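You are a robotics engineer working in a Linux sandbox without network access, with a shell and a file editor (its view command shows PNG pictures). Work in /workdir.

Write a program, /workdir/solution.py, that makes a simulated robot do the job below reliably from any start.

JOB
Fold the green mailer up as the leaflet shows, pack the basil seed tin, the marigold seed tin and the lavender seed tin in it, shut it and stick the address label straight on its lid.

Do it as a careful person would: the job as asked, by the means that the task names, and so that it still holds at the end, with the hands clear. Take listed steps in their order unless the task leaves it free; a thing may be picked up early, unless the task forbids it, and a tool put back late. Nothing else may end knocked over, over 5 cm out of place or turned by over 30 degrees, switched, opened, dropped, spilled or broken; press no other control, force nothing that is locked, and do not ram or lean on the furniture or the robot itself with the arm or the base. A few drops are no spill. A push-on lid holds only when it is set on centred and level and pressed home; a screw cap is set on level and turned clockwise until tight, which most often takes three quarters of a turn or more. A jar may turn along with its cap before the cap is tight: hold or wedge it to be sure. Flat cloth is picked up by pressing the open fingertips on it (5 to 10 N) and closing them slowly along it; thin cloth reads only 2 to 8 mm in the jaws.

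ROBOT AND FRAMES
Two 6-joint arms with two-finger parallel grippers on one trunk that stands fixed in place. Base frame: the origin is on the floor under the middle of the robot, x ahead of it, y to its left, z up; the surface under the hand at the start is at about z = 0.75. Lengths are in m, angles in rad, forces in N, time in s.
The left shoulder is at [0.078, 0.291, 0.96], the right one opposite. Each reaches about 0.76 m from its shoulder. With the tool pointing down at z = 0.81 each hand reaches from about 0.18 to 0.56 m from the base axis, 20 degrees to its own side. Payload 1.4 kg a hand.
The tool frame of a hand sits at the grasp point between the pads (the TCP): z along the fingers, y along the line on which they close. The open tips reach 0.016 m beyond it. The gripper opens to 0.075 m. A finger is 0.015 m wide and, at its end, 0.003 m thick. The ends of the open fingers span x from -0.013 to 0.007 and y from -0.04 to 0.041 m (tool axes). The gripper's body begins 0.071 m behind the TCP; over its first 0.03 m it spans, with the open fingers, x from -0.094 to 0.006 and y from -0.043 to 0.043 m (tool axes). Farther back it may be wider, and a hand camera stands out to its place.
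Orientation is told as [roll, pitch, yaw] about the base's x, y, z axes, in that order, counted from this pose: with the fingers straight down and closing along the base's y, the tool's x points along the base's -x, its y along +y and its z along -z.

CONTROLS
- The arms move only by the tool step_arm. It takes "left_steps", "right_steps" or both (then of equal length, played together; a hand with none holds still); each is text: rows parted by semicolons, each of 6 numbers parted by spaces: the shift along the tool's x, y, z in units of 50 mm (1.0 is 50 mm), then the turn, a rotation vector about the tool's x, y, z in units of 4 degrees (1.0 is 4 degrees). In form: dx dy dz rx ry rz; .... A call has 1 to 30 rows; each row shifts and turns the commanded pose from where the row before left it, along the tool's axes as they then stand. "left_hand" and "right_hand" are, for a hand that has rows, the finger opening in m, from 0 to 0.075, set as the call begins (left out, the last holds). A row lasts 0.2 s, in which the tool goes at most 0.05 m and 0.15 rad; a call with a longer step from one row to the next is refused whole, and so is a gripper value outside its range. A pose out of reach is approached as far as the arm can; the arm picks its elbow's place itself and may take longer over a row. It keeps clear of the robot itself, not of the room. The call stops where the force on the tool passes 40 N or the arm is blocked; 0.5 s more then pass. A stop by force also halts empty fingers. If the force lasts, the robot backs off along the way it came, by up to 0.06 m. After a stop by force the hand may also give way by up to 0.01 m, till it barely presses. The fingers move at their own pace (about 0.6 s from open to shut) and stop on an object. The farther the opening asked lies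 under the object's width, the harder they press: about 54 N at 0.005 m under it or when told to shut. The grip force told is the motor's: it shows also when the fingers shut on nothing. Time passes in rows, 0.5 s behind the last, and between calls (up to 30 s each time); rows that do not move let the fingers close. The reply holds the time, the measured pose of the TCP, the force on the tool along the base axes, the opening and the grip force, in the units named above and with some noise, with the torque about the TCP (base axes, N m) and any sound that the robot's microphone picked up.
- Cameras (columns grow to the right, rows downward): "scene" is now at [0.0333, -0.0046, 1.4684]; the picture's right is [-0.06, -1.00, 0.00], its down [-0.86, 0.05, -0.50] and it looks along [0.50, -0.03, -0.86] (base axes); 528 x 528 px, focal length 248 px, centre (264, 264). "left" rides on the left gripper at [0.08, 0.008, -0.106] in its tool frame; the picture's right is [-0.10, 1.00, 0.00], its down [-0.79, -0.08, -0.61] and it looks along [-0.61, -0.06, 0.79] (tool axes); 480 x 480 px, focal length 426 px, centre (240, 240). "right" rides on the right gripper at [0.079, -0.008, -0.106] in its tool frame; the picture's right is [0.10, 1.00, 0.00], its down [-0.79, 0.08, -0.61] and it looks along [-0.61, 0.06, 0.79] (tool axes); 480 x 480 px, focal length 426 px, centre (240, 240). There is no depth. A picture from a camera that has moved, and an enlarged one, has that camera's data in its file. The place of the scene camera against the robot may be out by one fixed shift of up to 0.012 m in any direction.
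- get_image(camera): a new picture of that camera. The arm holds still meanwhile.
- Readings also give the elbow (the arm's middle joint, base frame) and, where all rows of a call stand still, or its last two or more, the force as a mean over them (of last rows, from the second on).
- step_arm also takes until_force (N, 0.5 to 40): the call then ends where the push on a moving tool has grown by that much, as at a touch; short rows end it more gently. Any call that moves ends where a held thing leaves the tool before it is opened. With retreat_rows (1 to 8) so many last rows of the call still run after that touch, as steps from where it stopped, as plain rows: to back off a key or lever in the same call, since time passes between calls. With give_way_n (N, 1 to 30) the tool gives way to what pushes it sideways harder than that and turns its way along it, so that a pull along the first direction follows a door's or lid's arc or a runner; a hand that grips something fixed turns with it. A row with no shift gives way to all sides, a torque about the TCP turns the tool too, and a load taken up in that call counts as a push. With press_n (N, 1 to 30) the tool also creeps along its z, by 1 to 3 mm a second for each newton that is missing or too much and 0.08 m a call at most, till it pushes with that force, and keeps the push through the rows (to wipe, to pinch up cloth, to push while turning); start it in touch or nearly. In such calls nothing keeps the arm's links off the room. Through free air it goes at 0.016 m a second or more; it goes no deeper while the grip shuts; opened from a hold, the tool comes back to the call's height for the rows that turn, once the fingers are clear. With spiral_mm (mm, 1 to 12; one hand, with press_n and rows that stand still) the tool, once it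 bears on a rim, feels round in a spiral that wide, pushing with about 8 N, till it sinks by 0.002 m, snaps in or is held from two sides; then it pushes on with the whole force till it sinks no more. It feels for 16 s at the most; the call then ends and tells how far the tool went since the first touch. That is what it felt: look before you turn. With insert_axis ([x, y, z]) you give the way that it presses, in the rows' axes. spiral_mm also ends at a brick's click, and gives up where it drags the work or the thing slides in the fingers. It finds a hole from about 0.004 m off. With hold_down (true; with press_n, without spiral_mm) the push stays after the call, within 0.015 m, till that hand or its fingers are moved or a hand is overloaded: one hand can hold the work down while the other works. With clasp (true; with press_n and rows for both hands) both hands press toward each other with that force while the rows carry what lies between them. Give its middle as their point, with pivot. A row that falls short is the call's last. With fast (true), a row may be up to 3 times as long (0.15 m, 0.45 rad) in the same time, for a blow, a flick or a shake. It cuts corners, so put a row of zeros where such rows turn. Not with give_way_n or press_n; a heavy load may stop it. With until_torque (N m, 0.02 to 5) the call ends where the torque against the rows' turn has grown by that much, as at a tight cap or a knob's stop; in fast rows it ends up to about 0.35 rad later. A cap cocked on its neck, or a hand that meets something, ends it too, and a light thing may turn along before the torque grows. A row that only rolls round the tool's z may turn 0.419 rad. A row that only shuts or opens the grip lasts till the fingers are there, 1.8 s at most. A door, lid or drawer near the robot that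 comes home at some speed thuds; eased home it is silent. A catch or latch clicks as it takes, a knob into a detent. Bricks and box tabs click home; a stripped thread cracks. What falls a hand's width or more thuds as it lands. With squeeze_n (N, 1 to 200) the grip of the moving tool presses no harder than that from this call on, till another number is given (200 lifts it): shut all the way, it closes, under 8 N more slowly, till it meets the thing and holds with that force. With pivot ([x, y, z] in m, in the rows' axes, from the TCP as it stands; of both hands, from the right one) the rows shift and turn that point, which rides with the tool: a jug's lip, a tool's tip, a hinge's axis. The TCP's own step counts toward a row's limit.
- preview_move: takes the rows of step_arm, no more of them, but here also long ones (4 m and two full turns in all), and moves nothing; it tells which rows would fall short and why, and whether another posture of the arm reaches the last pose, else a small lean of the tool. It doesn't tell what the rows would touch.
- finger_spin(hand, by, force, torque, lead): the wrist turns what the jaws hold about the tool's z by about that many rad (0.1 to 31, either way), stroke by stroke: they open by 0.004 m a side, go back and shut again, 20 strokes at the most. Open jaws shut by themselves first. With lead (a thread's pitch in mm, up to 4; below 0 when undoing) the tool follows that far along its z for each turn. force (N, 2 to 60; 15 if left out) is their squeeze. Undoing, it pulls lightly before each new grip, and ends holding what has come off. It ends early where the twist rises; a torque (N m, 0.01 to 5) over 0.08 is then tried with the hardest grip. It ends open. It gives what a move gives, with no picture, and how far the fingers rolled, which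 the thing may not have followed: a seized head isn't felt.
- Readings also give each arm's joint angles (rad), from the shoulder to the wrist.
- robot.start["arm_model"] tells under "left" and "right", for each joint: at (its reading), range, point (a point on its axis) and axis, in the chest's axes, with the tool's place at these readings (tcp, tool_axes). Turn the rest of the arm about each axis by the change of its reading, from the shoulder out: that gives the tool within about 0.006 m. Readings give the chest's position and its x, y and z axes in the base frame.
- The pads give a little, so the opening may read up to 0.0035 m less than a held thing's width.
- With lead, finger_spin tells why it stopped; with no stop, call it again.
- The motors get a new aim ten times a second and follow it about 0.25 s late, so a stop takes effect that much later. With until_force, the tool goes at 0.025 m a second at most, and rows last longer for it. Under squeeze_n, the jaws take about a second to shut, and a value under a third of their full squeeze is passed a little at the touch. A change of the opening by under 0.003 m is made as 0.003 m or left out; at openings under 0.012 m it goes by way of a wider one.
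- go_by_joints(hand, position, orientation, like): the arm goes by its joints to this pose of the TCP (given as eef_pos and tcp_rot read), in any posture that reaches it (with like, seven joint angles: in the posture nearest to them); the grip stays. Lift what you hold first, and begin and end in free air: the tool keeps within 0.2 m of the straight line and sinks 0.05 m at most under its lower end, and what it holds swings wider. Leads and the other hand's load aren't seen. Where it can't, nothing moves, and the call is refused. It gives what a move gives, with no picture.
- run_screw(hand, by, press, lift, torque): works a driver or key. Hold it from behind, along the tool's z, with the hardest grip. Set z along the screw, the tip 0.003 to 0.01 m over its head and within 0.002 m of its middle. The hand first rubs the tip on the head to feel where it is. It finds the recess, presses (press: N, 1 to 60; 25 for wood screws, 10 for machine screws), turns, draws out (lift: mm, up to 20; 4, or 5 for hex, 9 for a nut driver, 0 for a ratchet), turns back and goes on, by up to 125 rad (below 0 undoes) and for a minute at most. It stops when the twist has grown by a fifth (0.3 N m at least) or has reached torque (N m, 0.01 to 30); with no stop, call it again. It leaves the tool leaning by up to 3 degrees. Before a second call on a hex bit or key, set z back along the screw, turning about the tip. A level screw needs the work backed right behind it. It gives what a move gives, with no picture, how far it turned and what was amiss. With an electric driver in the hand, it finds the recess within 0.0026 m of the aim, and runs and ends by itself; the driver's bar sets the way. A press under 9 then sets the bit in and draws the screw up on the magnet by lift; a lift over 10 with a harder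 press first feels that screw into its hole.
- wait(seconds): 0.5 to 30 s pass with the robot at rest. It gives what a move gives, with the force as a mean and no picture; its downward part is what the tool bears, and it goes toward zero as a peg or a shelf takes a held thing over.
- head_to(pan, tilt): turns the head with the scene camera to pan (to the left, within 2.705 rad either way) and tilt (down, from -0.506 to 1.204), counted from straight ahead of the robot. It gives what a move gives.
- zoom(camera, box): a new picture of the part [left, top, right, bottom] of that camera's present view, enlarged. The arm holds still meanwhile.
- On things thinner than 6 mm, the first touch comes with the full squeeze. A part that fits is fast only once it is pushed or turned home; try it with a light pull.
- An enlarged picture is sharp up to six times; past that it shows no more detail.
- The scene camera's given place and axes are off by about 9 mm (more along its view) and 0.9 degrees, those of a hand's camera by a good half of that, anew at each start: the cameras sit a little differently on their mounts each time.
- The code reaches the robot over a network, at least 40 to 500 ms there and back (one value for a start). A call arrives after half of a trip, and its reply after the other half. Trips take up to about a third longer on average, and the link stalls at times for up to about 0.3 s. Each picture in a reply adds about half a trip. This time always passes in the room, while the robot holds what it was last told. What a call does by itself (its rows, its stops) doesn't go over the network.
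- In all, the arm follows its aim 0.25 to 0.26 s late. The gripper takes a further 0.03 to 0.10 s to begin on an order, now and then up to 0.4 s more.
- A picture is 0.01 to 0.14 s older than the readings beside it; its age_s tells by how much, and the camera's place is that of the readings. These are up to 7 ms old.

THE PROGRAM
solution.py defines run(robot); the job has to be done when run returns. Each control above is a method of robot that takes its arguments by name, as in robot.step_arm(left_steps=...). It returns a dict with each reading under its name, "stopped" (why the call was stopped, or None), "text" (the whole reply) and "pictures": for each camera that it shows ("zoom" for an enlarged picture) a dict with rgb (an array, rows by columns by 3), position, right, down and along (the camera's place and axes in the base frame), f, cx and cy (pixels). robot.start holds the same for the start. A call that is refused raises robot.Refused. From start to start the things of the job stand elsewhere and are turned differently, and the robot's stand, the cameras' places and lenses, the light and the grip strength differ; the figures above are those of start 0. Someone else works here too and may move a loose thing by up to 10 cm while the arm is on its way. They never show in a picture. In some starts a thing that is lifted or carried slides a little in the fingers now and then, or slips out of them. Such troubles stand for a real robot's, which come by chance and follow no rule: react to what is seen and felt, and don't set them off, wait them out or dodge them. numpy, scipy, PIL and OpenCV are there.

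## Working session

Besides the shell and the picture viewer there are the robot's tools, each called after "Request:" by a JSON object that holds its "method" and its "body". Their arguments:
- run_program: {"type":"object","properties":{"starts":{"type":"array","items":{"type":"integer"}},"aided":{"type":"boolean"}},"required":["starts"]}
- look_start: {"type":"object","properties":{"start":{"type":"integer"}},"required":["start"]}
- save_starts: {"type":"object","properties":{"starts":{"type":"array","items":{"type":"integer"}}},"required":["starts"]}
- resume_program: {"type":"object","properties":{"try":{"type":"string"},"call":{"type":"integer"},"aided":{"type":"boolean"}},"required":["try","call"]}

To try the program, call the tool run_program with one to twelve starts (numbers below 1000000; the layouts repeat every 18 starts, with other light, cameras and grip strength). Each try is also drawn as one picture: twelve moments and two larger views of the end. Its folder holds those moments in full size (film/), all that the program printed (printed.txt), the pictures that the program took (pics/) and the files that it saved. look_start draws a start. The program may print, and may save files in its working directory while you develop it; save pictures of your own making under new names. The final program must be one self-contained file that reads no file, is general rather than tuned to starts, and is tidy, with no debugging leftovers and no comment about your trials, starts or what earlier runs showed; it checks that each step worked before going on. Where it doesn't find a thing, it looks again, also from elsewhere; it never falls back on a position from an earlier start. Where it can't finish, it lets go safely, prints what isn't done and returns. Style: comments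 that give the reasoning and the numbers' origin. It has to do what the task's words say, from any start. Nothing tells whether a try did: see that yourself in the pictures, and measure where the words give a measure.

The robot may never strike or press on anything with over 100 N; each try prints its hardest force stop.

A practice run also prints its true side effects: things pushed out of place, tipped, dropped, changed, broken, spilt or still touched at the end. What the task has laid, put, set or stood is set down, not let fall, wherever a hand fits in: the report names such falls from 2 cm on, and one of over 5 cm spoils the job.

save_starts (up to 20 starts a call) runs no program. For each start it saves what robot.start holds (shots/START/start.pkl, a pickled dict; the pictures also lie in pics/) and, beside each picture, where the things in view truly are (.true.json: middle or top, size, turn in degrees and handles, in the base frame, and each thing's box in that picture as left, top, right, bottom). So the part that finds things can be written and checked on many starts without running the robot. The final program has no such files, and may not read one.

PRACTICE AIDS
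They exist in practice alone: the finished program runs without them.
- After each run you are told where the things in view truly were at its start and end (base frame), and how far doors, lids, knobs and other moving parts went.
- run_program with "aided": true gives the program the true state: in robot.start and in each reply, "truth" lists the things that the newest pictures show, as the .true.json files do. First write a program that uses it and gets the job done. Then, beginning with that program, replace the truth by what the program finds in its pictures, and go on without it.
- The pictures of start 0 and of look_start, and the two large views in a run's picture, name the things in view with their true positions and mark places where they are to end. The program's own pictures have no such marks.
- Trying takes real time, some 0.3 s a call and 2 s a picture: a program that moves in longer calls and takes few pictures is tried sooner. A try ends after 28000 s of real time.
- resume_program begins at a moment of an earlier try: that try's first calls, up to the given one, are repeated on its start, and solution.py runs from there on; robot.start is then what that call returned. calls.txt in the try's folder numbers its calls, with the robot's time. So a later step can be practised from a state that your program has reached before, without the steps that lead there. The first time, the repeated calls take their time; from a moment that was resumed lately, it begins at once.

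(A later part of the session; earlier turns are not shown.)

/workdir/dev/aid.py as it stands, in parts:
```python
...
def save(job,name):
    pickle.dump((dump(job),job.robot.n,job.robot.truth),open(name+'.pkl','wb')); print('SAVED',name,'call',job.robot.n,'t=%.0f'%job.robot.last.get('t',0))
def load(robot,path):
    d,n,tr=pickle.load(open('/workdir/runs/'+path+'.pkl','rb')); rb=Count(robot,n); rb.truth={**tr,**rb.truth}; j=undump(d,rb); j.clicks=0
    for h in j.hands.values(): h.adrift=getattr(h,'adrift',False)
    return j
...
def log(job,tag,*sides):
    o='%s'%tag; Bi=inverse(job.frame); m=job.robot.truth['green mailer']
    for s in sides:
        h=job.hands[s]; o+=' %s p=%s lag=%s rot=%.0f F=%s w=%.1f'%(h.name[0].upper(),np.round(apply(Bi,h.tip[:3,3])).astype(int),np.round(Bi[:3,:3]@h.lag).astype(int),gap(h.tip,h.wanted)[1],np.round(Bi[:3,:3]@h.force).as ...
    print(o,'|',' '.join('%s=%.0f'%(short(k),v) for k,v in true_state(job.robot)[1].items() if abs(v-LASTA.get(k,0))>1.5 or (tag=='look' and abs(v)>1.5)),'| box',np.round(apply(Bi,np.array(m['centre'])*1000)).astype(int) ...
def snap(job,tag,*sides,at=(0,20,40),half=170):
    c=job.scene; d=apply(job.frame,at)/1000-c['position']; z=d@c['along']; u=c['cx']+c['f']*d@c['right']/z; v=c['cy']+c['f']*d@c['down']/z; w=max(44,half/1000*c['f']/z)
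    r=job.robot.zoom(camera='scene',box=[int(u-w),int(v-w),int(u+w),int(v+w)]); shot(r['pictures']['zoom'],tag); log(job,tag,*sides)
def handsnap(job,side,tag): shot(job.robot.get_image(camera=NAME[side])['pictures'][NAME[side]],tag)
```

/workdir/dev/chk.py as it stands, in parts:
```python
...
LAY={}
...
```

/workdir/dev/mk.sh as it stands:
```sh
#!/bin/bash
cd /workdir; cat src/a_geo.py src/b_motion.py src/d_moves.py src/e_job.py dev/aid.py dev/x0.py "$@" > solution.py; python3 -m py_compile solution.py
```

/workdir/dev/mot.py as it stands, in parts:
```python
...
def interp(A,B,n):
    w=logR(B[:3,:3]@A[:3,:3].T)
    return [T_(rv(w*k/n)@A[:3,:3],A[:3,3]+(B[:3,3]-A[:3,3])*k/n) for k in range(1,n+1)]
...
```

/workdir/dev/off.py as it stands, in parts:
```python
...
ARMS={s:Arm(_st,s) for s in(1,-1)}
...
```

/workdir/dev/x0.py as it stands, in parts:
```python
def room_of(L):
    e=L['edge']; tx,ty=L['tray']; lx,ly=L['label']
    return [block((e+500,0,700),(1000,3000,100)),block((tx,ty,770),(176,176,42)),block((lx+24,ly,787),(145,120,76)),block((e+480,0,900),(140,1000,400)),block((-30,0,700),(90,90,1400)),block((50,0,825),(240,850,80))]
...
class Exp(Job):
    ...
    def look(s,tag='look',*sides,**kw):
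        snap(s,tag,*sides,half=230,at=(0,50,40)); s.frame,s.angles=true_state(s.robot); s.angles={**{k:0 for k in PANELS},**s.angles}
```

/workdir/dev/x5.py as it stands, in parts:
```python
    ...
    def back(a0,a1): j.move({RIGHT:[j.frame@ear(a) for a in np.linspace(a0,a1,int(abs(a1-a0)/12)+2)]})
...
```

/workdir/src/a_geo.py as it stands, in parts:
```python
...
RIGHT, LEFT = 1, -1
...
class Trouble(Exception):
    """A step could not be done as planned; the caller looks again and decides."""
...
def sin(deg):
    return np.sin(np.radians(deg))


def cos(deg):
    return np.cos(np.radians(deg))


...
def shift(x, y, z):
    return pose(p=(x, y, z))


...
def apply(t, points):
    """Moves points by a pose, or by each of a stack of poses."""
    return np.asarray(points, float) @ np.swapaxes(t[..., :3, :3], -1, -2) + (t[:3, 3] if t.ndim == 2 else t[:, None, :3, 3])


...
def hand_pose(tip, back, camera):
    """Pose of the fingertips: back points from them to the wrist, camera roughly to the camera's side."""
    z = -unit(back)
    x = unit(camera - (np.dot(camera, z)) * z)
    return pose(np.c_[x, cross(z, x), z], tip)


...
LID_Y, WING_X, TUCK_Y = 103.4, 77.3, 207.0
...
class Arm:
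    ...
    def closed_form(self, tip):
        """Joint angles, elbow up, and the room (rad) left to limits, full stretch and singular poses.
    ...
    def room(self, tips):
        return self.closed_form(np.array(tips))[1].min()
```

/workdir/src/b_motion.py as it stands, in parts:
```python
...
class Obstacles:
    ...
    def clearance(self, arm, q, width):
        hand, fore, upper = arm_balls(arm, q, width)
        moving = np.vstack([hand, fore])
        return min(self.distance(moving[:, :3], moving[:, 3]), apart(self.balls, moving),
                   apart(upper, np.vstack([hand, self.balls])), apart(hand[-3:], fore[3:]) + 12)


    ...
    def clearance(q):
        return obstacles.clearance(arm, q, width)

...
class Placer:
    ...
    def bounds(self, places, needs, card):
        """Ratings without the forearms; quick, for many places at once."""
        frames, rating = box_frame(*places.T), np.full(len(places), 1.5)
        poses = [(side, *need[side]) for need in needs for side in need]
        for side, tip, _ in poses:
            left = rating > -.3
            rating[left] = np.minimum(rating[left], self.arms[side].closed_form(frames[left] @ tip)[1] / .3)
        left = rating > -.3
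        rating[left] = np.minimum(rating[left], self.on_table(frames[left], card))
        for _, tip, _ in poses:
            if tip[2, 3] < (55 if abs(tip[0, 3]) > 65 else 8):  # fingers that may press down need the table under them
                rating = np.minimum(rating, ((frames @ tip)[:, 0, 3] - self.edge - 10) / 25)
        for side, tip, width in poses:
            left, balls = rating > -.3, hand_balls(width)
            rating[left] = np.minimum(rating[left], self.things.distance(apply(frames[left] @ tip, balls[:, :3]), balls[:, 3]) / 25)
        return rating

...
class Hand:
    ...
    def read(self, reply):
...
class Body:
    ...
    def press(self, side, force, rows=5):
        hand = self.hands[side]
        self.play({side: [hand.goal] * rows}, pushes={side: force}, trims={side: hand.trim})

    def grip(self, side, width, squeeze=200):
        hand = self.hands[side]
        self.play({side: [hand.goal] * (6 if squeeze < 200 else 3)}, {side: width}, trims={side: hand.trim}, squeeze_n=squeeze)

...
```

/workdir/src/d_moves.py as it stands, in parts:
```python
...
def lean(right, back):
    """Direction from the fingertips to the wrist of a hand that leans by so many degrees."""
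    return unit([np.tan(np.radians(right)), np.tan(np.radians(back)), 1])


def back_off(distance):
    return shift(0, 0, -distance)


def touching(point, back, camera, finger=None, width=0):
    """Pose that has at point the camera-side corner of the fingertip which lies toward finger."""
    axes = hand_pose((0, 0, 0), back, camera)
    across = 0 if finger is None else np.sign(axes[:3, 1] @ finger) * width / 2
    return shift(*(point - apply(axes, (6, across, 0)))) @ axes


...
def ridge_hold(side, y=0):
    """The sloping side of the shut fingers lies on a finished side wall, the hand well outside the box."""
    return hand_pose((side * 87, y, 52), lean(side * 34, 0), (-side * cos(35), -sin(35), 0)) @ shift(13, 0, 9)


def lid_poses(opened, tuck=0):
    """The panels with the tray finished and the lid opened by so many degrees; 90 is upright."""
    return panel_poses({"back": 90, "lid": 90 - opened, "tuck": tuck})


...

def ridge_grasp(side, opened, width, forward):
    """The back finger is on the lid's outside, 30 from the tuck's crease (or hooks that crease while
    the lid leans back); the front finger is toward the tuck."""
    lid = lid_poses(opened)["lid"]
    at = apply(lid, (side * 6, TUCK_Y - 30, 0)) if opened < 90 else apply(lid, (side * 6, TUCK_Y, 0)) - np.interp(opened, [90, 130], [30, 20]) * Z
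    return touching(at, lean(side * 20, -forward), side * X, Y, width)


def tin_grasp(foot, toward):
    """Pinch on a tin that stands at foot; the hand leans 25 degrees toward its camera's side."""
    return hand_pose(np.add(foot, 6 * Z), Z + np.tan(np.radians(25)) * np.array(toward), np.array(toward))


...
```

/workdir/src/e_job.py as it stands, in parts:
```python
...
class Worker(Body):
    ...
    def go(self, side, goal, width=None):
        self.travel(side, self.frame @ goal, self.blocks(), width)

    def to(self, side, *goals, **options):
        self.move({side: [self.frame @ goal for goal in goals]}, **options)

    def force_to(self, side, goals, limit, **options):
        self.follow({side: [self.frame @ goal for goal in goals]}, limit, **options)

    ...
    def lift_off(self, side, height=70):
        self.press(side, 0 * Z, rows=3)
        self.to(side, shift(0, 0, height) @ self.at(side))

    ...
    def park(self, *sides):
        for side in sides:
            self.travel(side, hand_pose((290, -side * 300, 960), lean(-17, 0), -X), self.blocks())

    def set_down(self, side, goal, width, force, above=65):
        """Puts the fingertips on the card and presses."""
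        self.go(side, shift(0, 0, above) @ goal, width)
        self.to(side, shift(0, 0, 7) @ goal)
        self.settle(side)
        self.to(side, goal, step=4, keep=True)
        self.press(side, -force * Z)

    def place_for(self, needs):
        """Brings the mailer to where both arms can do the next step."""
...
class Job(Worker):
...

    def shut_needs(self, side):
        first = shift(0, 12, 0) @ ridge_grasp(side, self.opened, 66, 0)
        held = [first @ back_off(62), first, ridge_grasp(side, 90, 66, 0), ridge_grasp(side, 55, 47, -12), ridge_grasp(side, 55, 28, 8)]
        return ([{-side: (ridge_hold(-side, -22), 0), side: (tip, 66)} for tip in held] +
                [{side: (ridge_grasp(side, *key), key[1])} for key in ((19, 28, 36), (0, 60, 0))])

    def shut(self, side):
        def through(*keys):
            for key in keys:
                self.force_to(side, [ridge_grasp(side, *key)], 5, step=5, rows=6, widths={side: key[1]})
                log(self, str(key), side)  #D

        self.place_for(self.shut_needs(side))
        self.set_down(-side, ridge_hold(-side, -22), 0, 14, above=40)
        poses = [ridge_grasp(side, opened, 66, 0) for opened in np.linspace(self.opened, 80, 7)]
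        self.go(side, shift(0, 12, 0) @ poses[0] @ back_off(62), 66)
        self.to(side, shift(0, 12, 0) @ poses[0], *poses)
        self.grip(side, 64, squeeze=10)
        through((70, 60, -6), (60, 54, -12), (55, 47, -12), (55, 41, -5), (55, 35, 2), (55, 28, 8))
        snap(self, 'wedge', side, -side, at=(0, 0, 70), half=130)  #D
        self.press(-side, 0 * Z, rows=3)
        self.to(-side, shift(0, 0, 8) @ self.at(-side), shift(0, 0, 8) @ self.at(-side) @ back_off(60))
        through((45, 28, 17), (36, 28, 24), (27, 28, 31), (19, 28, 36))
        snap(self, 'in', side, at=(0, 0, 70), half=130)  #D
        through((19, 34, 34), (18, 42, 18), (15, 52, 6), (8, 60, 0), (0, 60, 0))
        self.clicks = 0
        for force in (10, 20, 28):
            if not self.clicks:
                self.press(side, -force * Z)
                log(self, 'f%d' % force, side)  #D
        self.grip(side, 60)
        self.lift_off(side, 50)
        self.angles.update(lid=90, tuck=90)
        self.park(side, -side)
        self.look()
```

```bash
cd /workdir && head -18 runs/063_start3/printed.txt | cut -c1-250
```

```text
place [360. -35. -40.] 1.22 [367 -55 -36] 1.50
tin L p=[-310 -110   31] lag=[ 0 -2 -1] rot=1 F=[1 0 3] w=40.3 | Ri=91 Rfe=90 Rt=88 Ro=90 Rbe=90 Lfe=90 Li=85 Lt=96 Lo=90 Lbe=90 front=90 back=90 Rw=82 lid=-46 tuck=84 Lw=88 | box [0 0 1] yaw -40 tilt 0
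down L p=[ 0 22 11] lag=[ 0 -3 -5] rot=0 F=[ 0 -1  3] w=40.3 |  | box [0 0 1] yaw -40 tilt 0
tin L p=[-255  -61   28] lag=[0 1 1] rot=0 F=[1 0 3] w=40.7 |  | box [0 0 1] yaw -40 tilt 0
down L p=[45 -5 11] lag=[-2 -1 -5] rot=1 F=[-1  0  4] w=40.7 |  | box [0 0 1] yaw -40 tilt 0
tin L p=[-360  -56   29] lag=[-2  0  1] rot=0 F=[ 1 -2  2] w=40.7 |  | box [0 0 1] yaw -40 tilt 0
down L p=[-41  -1  10] lag=[-2 -5 -4] rot=1 F=[1 0 2] w=40.7 |  | box [-1  0  1] yaw -40 tilt 0
look | Ri=91 Rfe=90 Rt=88 Ro=90 Rbe=90 Lfe=90 Li=84 Lt=95 Lo=90 Lbe=90 front=90 back=90 Rw=82 lid=-46 tuck=84 Lw=88 | box [-4  0  1] yaw -41 tilt 0
basil [-14.  19.  10.]
marigold [30. -3. 10.]
lavender [-50.  -4.  10.]
SAVED s7 call 807 t=1462
place [363. -32. -41.] 1.14 [367 -45 -36] 1.50
(70, 60, -6) R p=[  3   4 123] lag=[-2 -4  3] rot=1 F=[1 0 0] w=59.4 | lid=17 | box [0 0 1] yaw -41 tilt 0
   SAYS 819 stopped in row 4 (right hand): the held thing left the tool; the commanded pose is now the measured one
(60, 54, -12) R p=[  3   9 126] lag=[ -3 -18  -3] rot=5 F=[2 3 0] w=54.4 | lid=9 tuck=92 | box [ 1 -2  1] yaw -42 tilt 0
(55, 47, -12) R p=[  3   6 125] lag=[ -2 -17  -6] rot=4 F=[ 2  5 10] w=55.1 | tuck=90 | box [ 1 -2  1] yaw -42 tilt 0
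(55, 41, -5) R p=[  2   0 123] lag=[-2 -8 -7] rot=2 F=[1 6 6] w=55.4 | lid=15 | box [ 1 -2  1] yaw -42 tilt 0
```

View /workdir/runs/063_start3/m0.png

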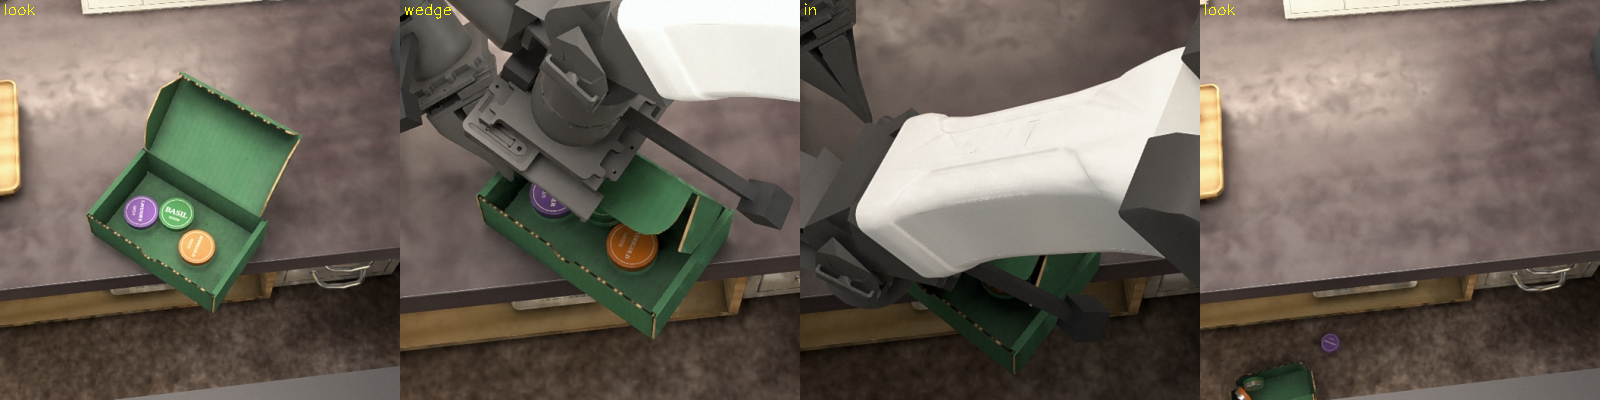

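```bash
cd /workdir && python3 - <<'E'
s=open('src/d_moves.py').read()
old=s[s.index("def ridge_grasp"):s.index("def tin_grasp")]
new='''def lid_push(side, opened, width, forward):
    """The back finger is on the lid's outside, 27 from the tuck's crease, or hooks that crease while
    the lid leans back. The hand leans forward by so many degrees."""
    lid = lid_poses(opened)["lid"]
    at = apply(lid, (side * 10, TUCK_Y - 27, 0)) if opened < 90 else apply(lid, (side * 10, TUCK_Y, 0)) - np.interp(opened, [90, 130], [27, 20]) * Z
    return touching(at, lean(side * 22, -forward), side * X, Y, width)


def wedge(opened, tuck):
    """The arguments of lid_push that put the front fingertip on the tuck, as far from the crease."""
    return opened, 54 * cos(tuck / 2) + 2, tuck / 2 - opened


'''
s=s.replace(old,new)
open('src/d_moves.py','w').write(s)
s=open('src/e_job.py').read()
old=s[s.index("    def shut_needs"):]
new='''    def shut_needs(self, side):
        first = shift(0, 12, 0) @ lid_push(side, self.opened, 72, 0)
        held = [first @ back_off(62), first, lid_push(side, 90, 72, 0), lid_push(side, 50, 72, -8), lid_push(side, *wedge(50, 126))]
        return ([{-side: (ridge_hold(-side, -30), 0), side: (tip, 60)} for tip in held] +
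                [{side: (lid_push(side, *key), key[1])} for key in (wedge(19, 126), (0, 60, 0))])

    def shut(self, side):
        def through(*keys):
            for key in keys:
                self.force_to(side, [lid_push(side, *key)], 4, step=5, rows=6, widths={side: key[1]})
                log(self, str(np.round(key)), side)  #D
                if np.linalg.norm(self.hands[side].lag) > 14 or self.hands[side].width > key[1] + 7:
                    raise Trouble("the lid did not follow")

        self.place_for(self.shut_needs(side))
        self.set_down(-side, ridge_hold(-side, -30), 0, 14, above=40)
        poses = [lid_push(side, opened, 72, np.interp(opened, [54, 75], [-8, 0])) for opened in np.linspace(self.opened, 54, 10)]
        self.go(side, shift(0, 12, 0) @ poses[0] @ back_off(62), 72)
        self.to(side, shift(0, 12, 0) @ poses[0], *poses)
        self.grip(side, 72, squeeze=10)
        through((53, 62, -10), (52, 52, -10), *[wedge(50, tuck) for tuck in (84, 100, 114, 126)])
        snap(self, 'wedge', side, -side, at=(0, 0, 70), half=130)  #D
        self.press(-side, 0 * Z, rows=3)
        self.to(-side, shift(0, 0, 8) @ self.at(-side), shift(0, 0, 8) @ self.at(-side) @ back_off(70))
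        through(*[wedge(opened, 126) for opened in (42, 34, 26, 19)])
        snap(self, 'in', side, at=(0, 0, 70), half=130)  #D
        through(wedge(19, 104), (18, 42, 18), (15, 52, 6), (8, 60, 0), (0, 60, 0))
        self.clicks = 0
        for force in (10, 20, 28):
            if not self.clicks:
                self.press(side, -force * Z)
                log(self, 'f%d' % force, side)  #D
        self.grip(side, 60)
        self.lift_off(side, 50)
        self.angles.update(lid=90, tuck=90)
        self.park(side, -side)
        self.look()
'''
s=s.replace(old,new)
open('src/e_job.py','w').write(s)
s=open('src/b_motion.py').read()
s=s.replace('''        for side, tip, width in poses:
            left, balls''','''        for side, tip, width in poses:
            left, balls''')
open('src/b_motion.py','w').write(s)
E
cat > dev/y1.py <<'E'
def run(robot):
    j=load(robot,'063_start3/s7'); j.edge+=25
    try: j.shut(RIGHT)
    except Trouble as e: print(e); snap(j,'fail',RIGHT,LEFT); handsnap(j,LEFT,'L'); handsnap(j,RIGHT,'R')
    j.edge-=25
    save(j,'s8')
E
dev/mk.sh dev/y1.py
```

```text
(no output)
```

Request:
{"method": "resume_program", "body": {"try": "063_start3", "call": 807, "aided": true}}

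```text
start 3: the program ran to its end; ended at 1553 s after 52 calls; force stops 0; side effects: none; picture: runs/064_start3/film.png
truly, at the start (base frame, m): green mailer middle [0.461, -0.066, 0.751], turned -93.0 degrees; basil seed tin middle [0.474, 0.274, 0.782], turned -87.0 degrees; green mailer inside top [0.465, -0.066, 0.752], turned -93.0 degrees; marigold seed tin middle [0.478, 0.198, 0.782], turned -87.0 degrees; lavender seed tin middle [0.55, 0.278, 0.782], turned -87.0 degrees; address label middle [0.524, -0.42, 0.825], turned -90.0 degrees; label feeder middle [0.56, -0.42, 0.787], turned -90.0 degrees; green mailer right inner wall middle [0.453, -0.231, 0.751], turned to 0.0 degrees (shut 90.0, open 0.0); green mailer right front ear middle [0.379, -0.168, 0.751], turned to -0.0 degrees (shut 90.0, open 0.0); green mailer right wall top middle [0.454, -0.204, 0.751], turned to 0.0 degrees (shut 90.0, open 0.0); seed tin tray middle [0.514, 0.238, 0.765], turned -87.0 degrees; green mailer right outer wall middle [0.455, -0.177, 0.751], turned to -0.0 degrees (shut 90.0, open 0.0); tomato seed tin middle [0.554, 0.202, 0.782], turned -87.0 degrees; green mailer right back ear middle [0.532, -0.176, 0.751], turned to 0.0 degrees (shut 90.0, open 0.0)
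truly, at the end (base frame, m): basil seed tin middle [0.394, -0.051, 0.76], turned -118.0 degrees; marigold seed tin middle [0.35, -0.07, 0.76], turned 152.0 degrees; lavender seed tin middle [0.401, -0.009, 0.76], turned 167.0 degrees; address label middle [0.524, -0.42, 0.825], turned -90.0 degrees; green mailer right wall top middle [0.314, -0.111, 0.801], turned to 88.4 degrees (shut 90.0, open 0.0); green mailer right outer wall middle [0.313, -0.113, 0.776], turned to 89.5 degrees (shut 90.0, open 0.0); green mailer right lid wing middle [0.318, -0.106, 0.78], turned to 88.8 degrees (shut 90.0, open 0.0); green mailer right front ear middle [0.292, -0.091, 0.775], turned to 89.5 degrees (shut 90.0, open 0.0); seed tin tray middle [0.514, 0.238, 0.765], turned -87.0 degrees; green mailer lid middle [0.371, -0.049, 0.799], turned to 91.1 degrees (shut 90.0, open 0.0); green mailer back wall middle [0.41, -0.085, 0.776], turned to 91.1 degrees (shut 90.0, open 0.0); tomato seed tin middle [0.554, 0.202, 0.782], turned -87.0 degrees; green mailer tuck flap middle [0.332, -0.015, 0.775], turned to 88.4 degrees (shut 90.0, open 0.0); green mailer front wall middle [0.331, -0.013, 0.776], turned to 89.4 degrees (shut 90.0, open 0.0); green mailer left wall top middle [0.427, 0.013, 0.801], turned to 95.5 degrees (shut 90.0, open 0.0); label feeder middle [0.56, -0.42, 0.787], turned -90.0 degrees
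truly, parts that move: green mailer right inner wall turns from 90 (shut) to 0 (open) degrees: 0 at the start, 0 to 0 on the way, 0 at the end; green mailer right front ear turns from 90 (shut) to 0 (open) degrees: -0 at the start, -0 to 89.5 on the way, 89.5 at the end; green mailer right wall top turns from 90 (shut) to 0 (open) degrees: 0 at the start, 0 to 88.5 on the way, 88.4 at the end; green mailer right outer wall turns from 90 (shut) to 0 (open) degrees: -0 at the start, -0 to 89.5 on the way, 89.5 at the end; green mailer right back ear turns from 90 (shut) to 0 (open) degrees: 0 at the start, 0 to 0 on the way, 0 at the end; green mailer right lid wing turns from 90 (shut) to 0 (open) degrees: 82.2 at the start, 82.1 to 88.8 on the way, 88.8 at the end; green mailer tuck flap turns from 90 (shut) to 0 (open) degrees: 83.7 at the start, 83.7 to 144.2 on the way, 88.4 at the end; green mailer lid turns from 90 (shut) to 0 (open) degrees: -46.1 at the start, -46.2 to 91.5 on the way, 91.1 at the end
5 -34] 1.50
[ 53  62 -10] R p=[  5 -19 119] lag=[-1 -3  2] rot=1 F=[ 2 -1  1] w=61.9 | lid=32 | box [ 0 -1  1] yaw -35 tilt 0
[ 52  52 -10] R p=[  5 -17 118] lag=[-1 -1  0] rot=0 F=[2 0 1] w=52.2 | tuck=90 | box [ 1 -4  1] yaw -37 tilt 0
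[50. 42. -8.] R p=[  6 -16 118] lag=[-1  0 -3] rot=1 F=[-1  2  3] w=42.5 | tuck=102 | box [ 2 -6  1] yaw -38 tilt 0
[50. 37.  0.] R p=[  6 -15 115] lag=[-1  1 -3] rot=1 F=[0 2 3] w=36.0 | tuck=119 | box [ 3 -8  1] yaw -39 tilt 0
[50. 31.  7.] R p=[  5 -10 111] lag=[-1  0 -1] rot=1 F=[0 1 2] w=29.9 | tuck=134 | box [ 3 -9  1] yaw -40 tilt 0
[50. 27. 13.] R p=[  5  -8 109] lag=[-1  0  0] rot=1 F=[0 1 3] w=25.2 | tuck=144 | box [ 3 -9  1] yaw -40 tilt 0
wedge R p=[  5  -8 109] lag=[-1  0  0] rot=1 F=[0 1 3] w=25.2 L p=[-73 -41  49] lag=[-1  2  1] rot=1 F=[ 0  1 18] w=0.0 |  | box [ 3 -9  1] yaw -40 tilt 0
[42. 27. 21.] R p=[  3 -20  96] lag=[1 4 4] rot=1 F=[ 1 -1  3] w=25.2 | Rw=87 lid=46 | box [  2 -11   1] yaw -40 tilt 0
[34. 27. 29.] R p=[  3 -26  87] lag=[2 4 3] rot=1 F=[-1 -1  2] w=25.2 | lid=55 | box [  2 -11   1] yaw -40 tilt 0
[26. 27. 37.] R p=[  3 -29  78] lag=[2 2 1] rot=1 F=[ 2 -1  2] w=25.2 | lid=63 | box [  2 -10   1] yaw -40 tilt 0
[19. 27. 44.] R p=[  3 -30  69] lag=[1 0 0] rot=0 F=[1 1 2] w=25.2 | lid=70 | box [ 3 -8  1] yaw -41 tilt 0
in R p=[  3 -30  69] lag=[1 0 0] rot=0 F=[1 1 2] w=25.2 |  | box [ 4 -7  1] yaw -41 tilt 0
[19. 35. 33.] R p=[  4 -29  71] lag=[ 0 -6 -2] rot=2 F=[-3  0  1] w=35.6 | lid=66 tuck=128 | box [ 4 -4  1] yaw -40 tilt 0
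[18 42 18] R p=[  5 -37  71] lag=[-1 -2  0] rot=1 F=[-1  0  1] w=40.3 | lid=70 tuck=116 | box [ 5 -9  1] yaw -40 tilt 0
[15 52  6] R p=[  6 -48  70] lag=[-1  2  1] rot=0 F=[-1  0  0] w=52.6 | lid=74 tuck=101 | box [  6 -15   1] yaw -42 tilt 0
[ 8 60  0] R p=[  6 -52  66] lag=[-2 -1 -1] rot=0 F=[1 1 2] w=59.8 | lid=79 tuck=99 | box [  7 -16   1] yaw -42 tilt 0
[ 0 60  0] R p=[  6 -55  56] lag=[-1  2 -2] rot=1 F=[1 0 3] w=59.4 | Rw=89 lid=89 tuck=91 | box [  7 -16   1] yaw -42 tilt 0
f10 R p=[  7 -55  52] lag=[-3  2  3] rot=1 F=[ 1 -1 14] w=59.4 | lid=91 tuck=89 | box [  7 -16   1] yaw -42 tilt 0
f20 R p=[ 13 -54  47] lag=[-9  1  7] rot=3 F=[-1 -3 24] w=59.4 |  | box [  7 -16   1] yaw -42 tilt 0
f28 R p=[ 16 -55  42] lag=[-12   1  12] rot=4 F=[-3 -4 31] w=59.4 |  | box [  7 -16   1] yaw -42 tilt 0
look | Ri=91 Rfe=90 Rt=88 Ro=90 Rbe=90 Lfe=90 Li=84 Lt=96 Lo=90 Lbe=90 front=89 back=91 Rw=89 lid=91 tuck=88 Lw=88 | box [  5 -18   1] yaw -42 tilt 0
SAVED s8 call 859 t=1552
```

```bash
cd /workdir && python3 - <<'E'
import pickle,cv2,numpy as np,glob
d,n,tr=pickle.load(open('runs/064_start3/s8.pkl','rb'))
for k,v in tr.items():
    if 'now' not in v: print(v)
im=cv2.imread('runs/064_start3/film.png'); cv2.imwrite('view/a.png',im[600:])
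print(glob.glob('runs/00[2-9]*/pics/*zoom*.png')[:12])
E
```

```text
{'name': 'green mailer', 'centre': [0.371, -0.049, 0.751], 'size': [0.171, 0.107, 0.002], 'yaw': -132.0, 'tilt': 0, 'foot_top_z': [0.75, 0.752]}
{'name': 'basil seed tin', 'centre': [0.394, -0.051, 0.76], 'size': [0.042, 0.042, 0.017], 'yaw': -118.0, 'tilt': 0, 'foot_top_z': [0.752, 0.769]}
{'name': 'green mailer inside', 'top': [0.373, -0.052, 0.752], 'size': [0.132, 0.081], 'yaw': -132.0}
{'name': 'marigold seed tin', 'centre': [0.35, -0.07, 0.76], 'size': [0.042, 0.042, 0.017], 'yaw': 152.0, 'tilt': 0, 'foot_top_z': [0.752, 0.769]}
{'name': 'lavender seed tin', 'centre': [0.401, -0.009, 0.76], 'size': [0.042, 0.042, 0.017], 'yaw': 167.0, 'tilt': 0, 'foot_top_z': [0.752, 0.769]}
{'name': 'address label', 'centre': [0.524, -0.42, 0.825], 'size': [0.06, 0.095, 0.0], 'yaw': -90.0, 'tilt': 0, 'foot_top_z': [0.824, 0.826]}
{'name': 'label feeder', 'centre': [0.56, -0.42, 0.787], 'size': [0.12, 0.118, 0.075], 'yaw': -90.0, 'tilt': 0, 'foot_top_z': [0.75, 0.825]}
{'name': 'seed tin tray', 'centre': [0.514, 0.238, 0.765], 'size': [0.17, 0.17, 0.031], 'yaw': -87.0, 'tilt': 0, 'foot_top_z': [0.75, 0.781]}
{'name': 'tomato seed tin', 'centre': [0.554, 0.202, 0.782], 'size': [0.042, 0.042, 0.017], 'yaw': -87.0, 'tilt': 0, 'foot_top_z': [0.774, 0.791]}
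{'name': 'label roll', 'centre': [0.675, 0.4, 0.772], 'size': [0.06, 0.06, 0.045], 'yaw': 180.0, 'tilt': 0, 'foot_top_z': [0.75, 0.795]}
{'name': 'sticky note pad', 'centre': [0.8, 0.38, 0.755], 'size': [0.05, 0.05, 0.009], 'yaw': -170.0, 'tilt': 0, 'foot_top_z': [0.75, 0.759]}
['runs/009_start3/pics/011_zoom.png', 'runs/009_start3/pics/005_zoom.png', 'runs/009_start3/pics/001_zoom.png', 'runs/009_start3/pics/006_zoom.png', 'runs/009_start3/pics/010_zoom.png', 'runs/009_start3/pics/013_zoom.png', 'runs/008_start3/pics/005_zoom.png', 'runs/008_start3/pics/001_zoom.png', 'runs/008_start3/pics/006_zoom.png', 'runs/006_start16/pics/004_zoom.png', 'runs/006_start16/pics/005_zoom.png', 'runs/006_start16/pics/001_zoom.png']
```

View /workdir/view/a.png

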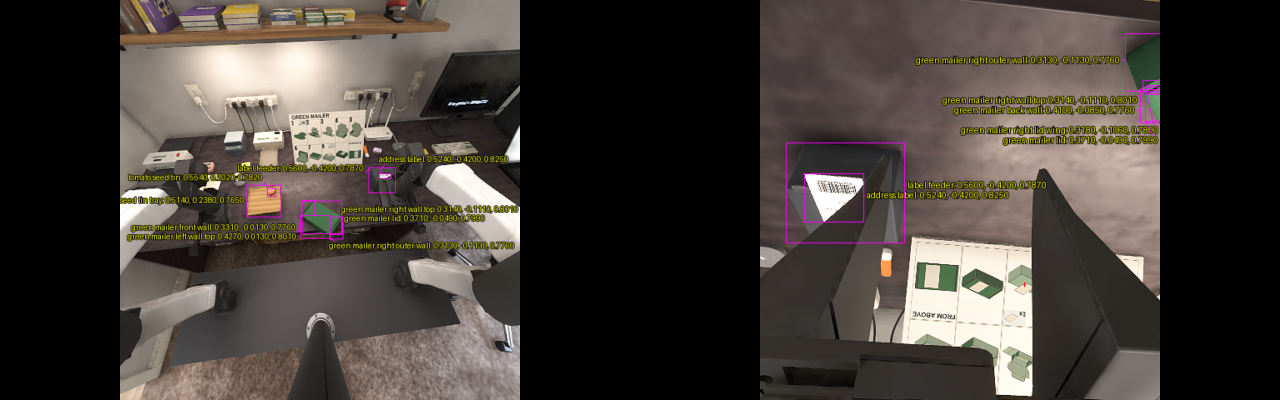

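```bash
cd /workdir && cat > /tmp/t1.py <<'E'
exec(open('/workdir/dev/off.py').read())
seen=set()
for k in range(18):
    L=LAY[k]; key=(round(L['label'][0]/10),round(L['label'][1]/10))
    if key in seen: continue
    seen.add(key); room=room_of(L); ob=Obstacles(room[:2]+room[3:]); a=ARMS[1]; print(k,np.round(L['label']))
    for cam in(1,-1):
      for az in(-30,0,30):
        o=''
        for p in(10,20,30,40,50,60):
            T=hand_pose((L['label'][0]-34,L['label'][1],825),(-cos(p)*cos(az),-cos(p)*sin(az),sin(p)),cam*np.array([-sin(az),cos(az),0]))
            r=[]
            for U in(T,T@back_off(35),shift(20,0,90)@T):
                q,rm=a.closed_form(U); r.append(min(rm/.3,ob.clearance(a,q,24)/25))
            o+=' %5.1f'%min(r)
        print('   cam',cam,'az',az,o)
E
python3 /tmp/t1.py
```

```text
0 [ 475. -370.]
   cam 1 az -30   -2.5  -0.5   0.4   0.7   0.7   0.7
   cam 1 az 0   -1.7  -0.1   0.4   1.3   1.9   2.5
   cam 1 az 30    0.2   0.7   1.2   1.8   2.4   2.6
   cam -1 az -30   -0.9   0.8   1.2   1.6   2.2   2.6
   cam -1 az 0   -2.7  -0.8   0.3   0.9   1.4   1.4
   cam -1 az 30   -0.6  -0.6  -0.9  -1.0  -1.0  -0.9
1 [ 474. -370.]
   cam 1 az -30   -2.5  -0.5   0.3   0.7   0.7   0.7
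   cam 1 az 0   -1.7  -0.2   0.3   1.2   1.9   2.5
   cam 1 az 30    0.2   0.7   1.2   1.8   2.4   2.6
   cam -1 az -30   -1.0   0.8   1.2   1.6   2.1   2.6
   cam -1 az 0   -2.7  -0.8   0.3   0.8   1.4   1.4
   cam -1 az 30   -0.6  -0.6  -0.9  -1.1  -1.0  -0.9
3 [ 524. -420.]
   cam 1 az -30   -1.3   0.3   1.1   1.1   1.0   1.0
   cam 1 az 0   -0.5   1.1   1.7   2.2   2.5   2.6
   cam 1 az 30    0.2   0.7   1.2   1.8   2.3   2.1
   cam -1 az -30   -0.6   1.0   1.7   2.2   2.5   2.6
   cam -1 az 0   -1.3   0.3   1.1   1.0   1.0   1.0
   cam -1 az 30    0.1  -0.8  -1.2  -1.3  -1.3  -1.2
4 [ 424. -520.]
   cam 1 az -30   -2.0  -1.4  -0.8   0.7   1.8   2.2
   cam 1 az 0    0.2   1.0   1.5   2.0   2.6   2.7
   cam 1 az 30   -0.3   0.3   0.9   1.5   1.9   1.6
   cam -1 az -30   -2.4  -0.5   0.2   1.0   1.7   1.8
   cam -1 az 0   -1.2  -1.0  -0.6  -0.4  -0.4  -0.4
   cam -1 az 30   -3.4  -3.5  -3.3  -3.5  -3.1  -2.8
5 [ 474. -520.]
   cam 1 az -30   -1.3   0.3   0.7   1.7   1.9   1.9
   cam 1 az 0    0.1   1.4   1.8   2.3   2.5   2.7
   cam 1 az 30   -0.3   0.3   0.9   1.5   1.9   1.5
   cam -1 az -30   -1.3   0.3   1.2   1.6   2.0   2.0
   cam -1 az 0   -0.9   0.3   0.2   0.0  -0.1  -0.1
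   cam -1 az 30   -3.3  -3.2  -3.0  -2.8  -2.6  -2.4
6 [ 524 -320]
   cam 1 az -30   -1.1   0.7   0.4   0.2   0.1   0.1
   cam 1 az 0   -1.4   0.2   1.1   1.6   2.1   2.1
   cam 1 az 30    0.1   1.2   1.7   2.2   2.6   2.7
   cam -1 az -30    0.1   1.5   1.9   2.3   2.5   2.7
   cam -1 az 0   -1.6   0.1   1.0   1.5   1.8   1.8
   cam -1 az 30   -0.7   0.3  -0.0  -0.2  -0.3  -0.3
7 [ 524. -370.]
   cam 1 az -30   -1.4   0.4   0.8   0.7   0.6   0.6
   cam 1 az 0   -1.0   0.6   1.4   1.8   2.5   2.5
   cam 1 az 30    0.2   0.9   1.4   1.9   2.5   2.5
   cam -1 az -30   -0.3   1.3   1.8   2.3   2.5   2.6
   cam -1 az 0   -1.6   0.1   1.0   1.4   1.4   1.4
   cam -1 az 30   -0.1  -0.2  -0.6  -0.8  -0.8  -0.8
8 [ 574 -320]
   cam 1 az -30   -0.4   0.7   0.4   0.2   0.1   0.1
   cam 1 az 0   -0.6   0.8   1.8   2.0   2.1   2.1
   cam 1 az 30    0.1   1.4   1.8   2.3   2.6   2.4
   cam -1 az -30    0.1   1.5   2.0   2.3   2.5   2.6
   cam -1 az 0   -0.7   0.7   1.7   1.8   1.8   1.8
   cam -1 az 30   -0.1   0.5   0.1  -0.1  -0.2  -0.2
9 [ 373. -427.]
   cam 1 az -30   -9.6  -4.7  -1.9  -0.6   0.6   1.3
   cam 1 az 0   -1.3  -1.6  -1.3  -0.2   1.0   1.9
   cam 1 az 30   -0.6  -0.4   0.4   1.3   2.1   2.3
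   cam -1 az -30   -4.3  -2.4  -1.1  -0.1   0.8   1.4
   cam -1 az 0   -4.6  -2.9  -1.8  -0.5   0.2   0.3
   cam -1 az 30   -3.5  -3.3  -3.3  -3.3  -2.8  -2.4
10 [ 474. -320.]
   cam 1 az -30   -2.1  -0.2   0.3   0.1   0.1   0.1
   cam 1 az 0   -2.4  -0.5   0.3   1.0   1.6   2.2
   cam 1 az 30    0.2   1.0   1.5   2.0   2.6   2.7
   cam -1 az -30   -0.3   1.2   1.5   1.9   2.4   2.7
   cam -1 az 0   -2.8  -0.8   0.3   0.8   1.5   1.9
   cam -1 az 30   -1.4  -0.3  -0.2  -0.4  -0.4  -0.3
11 [ 424. -320.]
   cam 1 az -30   -3.5  -2.2  -1.0   0.0   0.1   0.1
   cam 1 az 0   -3.8  -2.2  -1.1   0.3   1.0   1.7
   cam 1 az 30   -0.6  -0.7   0.3   1.7   2.1   2.5
   cam -1 az -30   -0.9  -0.6   0.1   1.3   1.8   2.3
   cam -1 az 0   -4.4  -2.6  -1.2   0.2   0.9   1.6
   cam -1 az 30   -2.2  -2.4  -0.9  -0.6  -0.6  -0.4
12 [ 524. -470.]
   cam 1 az -30   -1.1   0.4   1.4   1.4   1.4   1.4
   cam 1 az 0    0.1   1.5   2.1   2.4   2.5   2.6
   cam 1 az 30   -0.0   0.5   1.1   1.7   2.2   1.7
   cam -1 az -30   -0.7   0.8   1.7   2.2   2.5   2.5
   cam -1 az 0   -0.9   0.7   0.8   0.6   0.6   0.5
   cam -1 az 30   -0.5  -1.4  -1.7  -1.8  -1.8  -1.7
14 [ 424. -470.]
   cam 1 az -30   -3.0  -1.8  -1.1   0.3   1.4   1.8
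   cam 1 az 0   -0.6   0.4   0.5   1.5   2.3   2.7
   cam 1 az 30   -0.2   0.3   0.9   1.5   2.1   2.0
   cam -1 az -30   -2.7  -0.7   0.1   0.8   1.5   2.2
   cam -1 az 0   -2.3  -2.1  -1.0   0.1   0.1   0.1
   cam -1 az 30   -2.7  -3.5  -3.3  -3.0  -2.6  -2.3
16 [ 513. -475.]
   cam 1 az -30   -1.2   0.3   1.3   1.5   1.5   1.4
   cam 1 az 0    0.0   1.5   2.1   2.4   2.5   2.6
   cam 1 az 30   -0.1   0.5   1.0   1.6   2.2   1.7
   cam -1 az -30   -0.8   0.7   1.5   2.0   2.4   2.4
   cam -1 az 0   -1.0   0.7   0.7   0.6   0.5   0.5
   cam -1 az 30   -0.8  -1.7  -1.9  -2.0  -1.9  -1.8
17 [ 574. -470.]
   cam 1 az -30   -0.4   1.0   1.4   1.3   1.3   1.2
   cam 1 az 0    0.1   1.5   2.2   2.4   2.5   2.6
   cam 1 az 30    0.2   0.7   1.2   1.7   1.7   0.6
   cam -1 az -30    0.0   1.4   2.3   2.4   2.5   2.6
   cam -1 az 0   -0.3   1.1   0.9   0.8   0.7   0.7
   cam -1 az 30    0.1  -0.9  -1.3  -1.5  -1.5  -1.5
```

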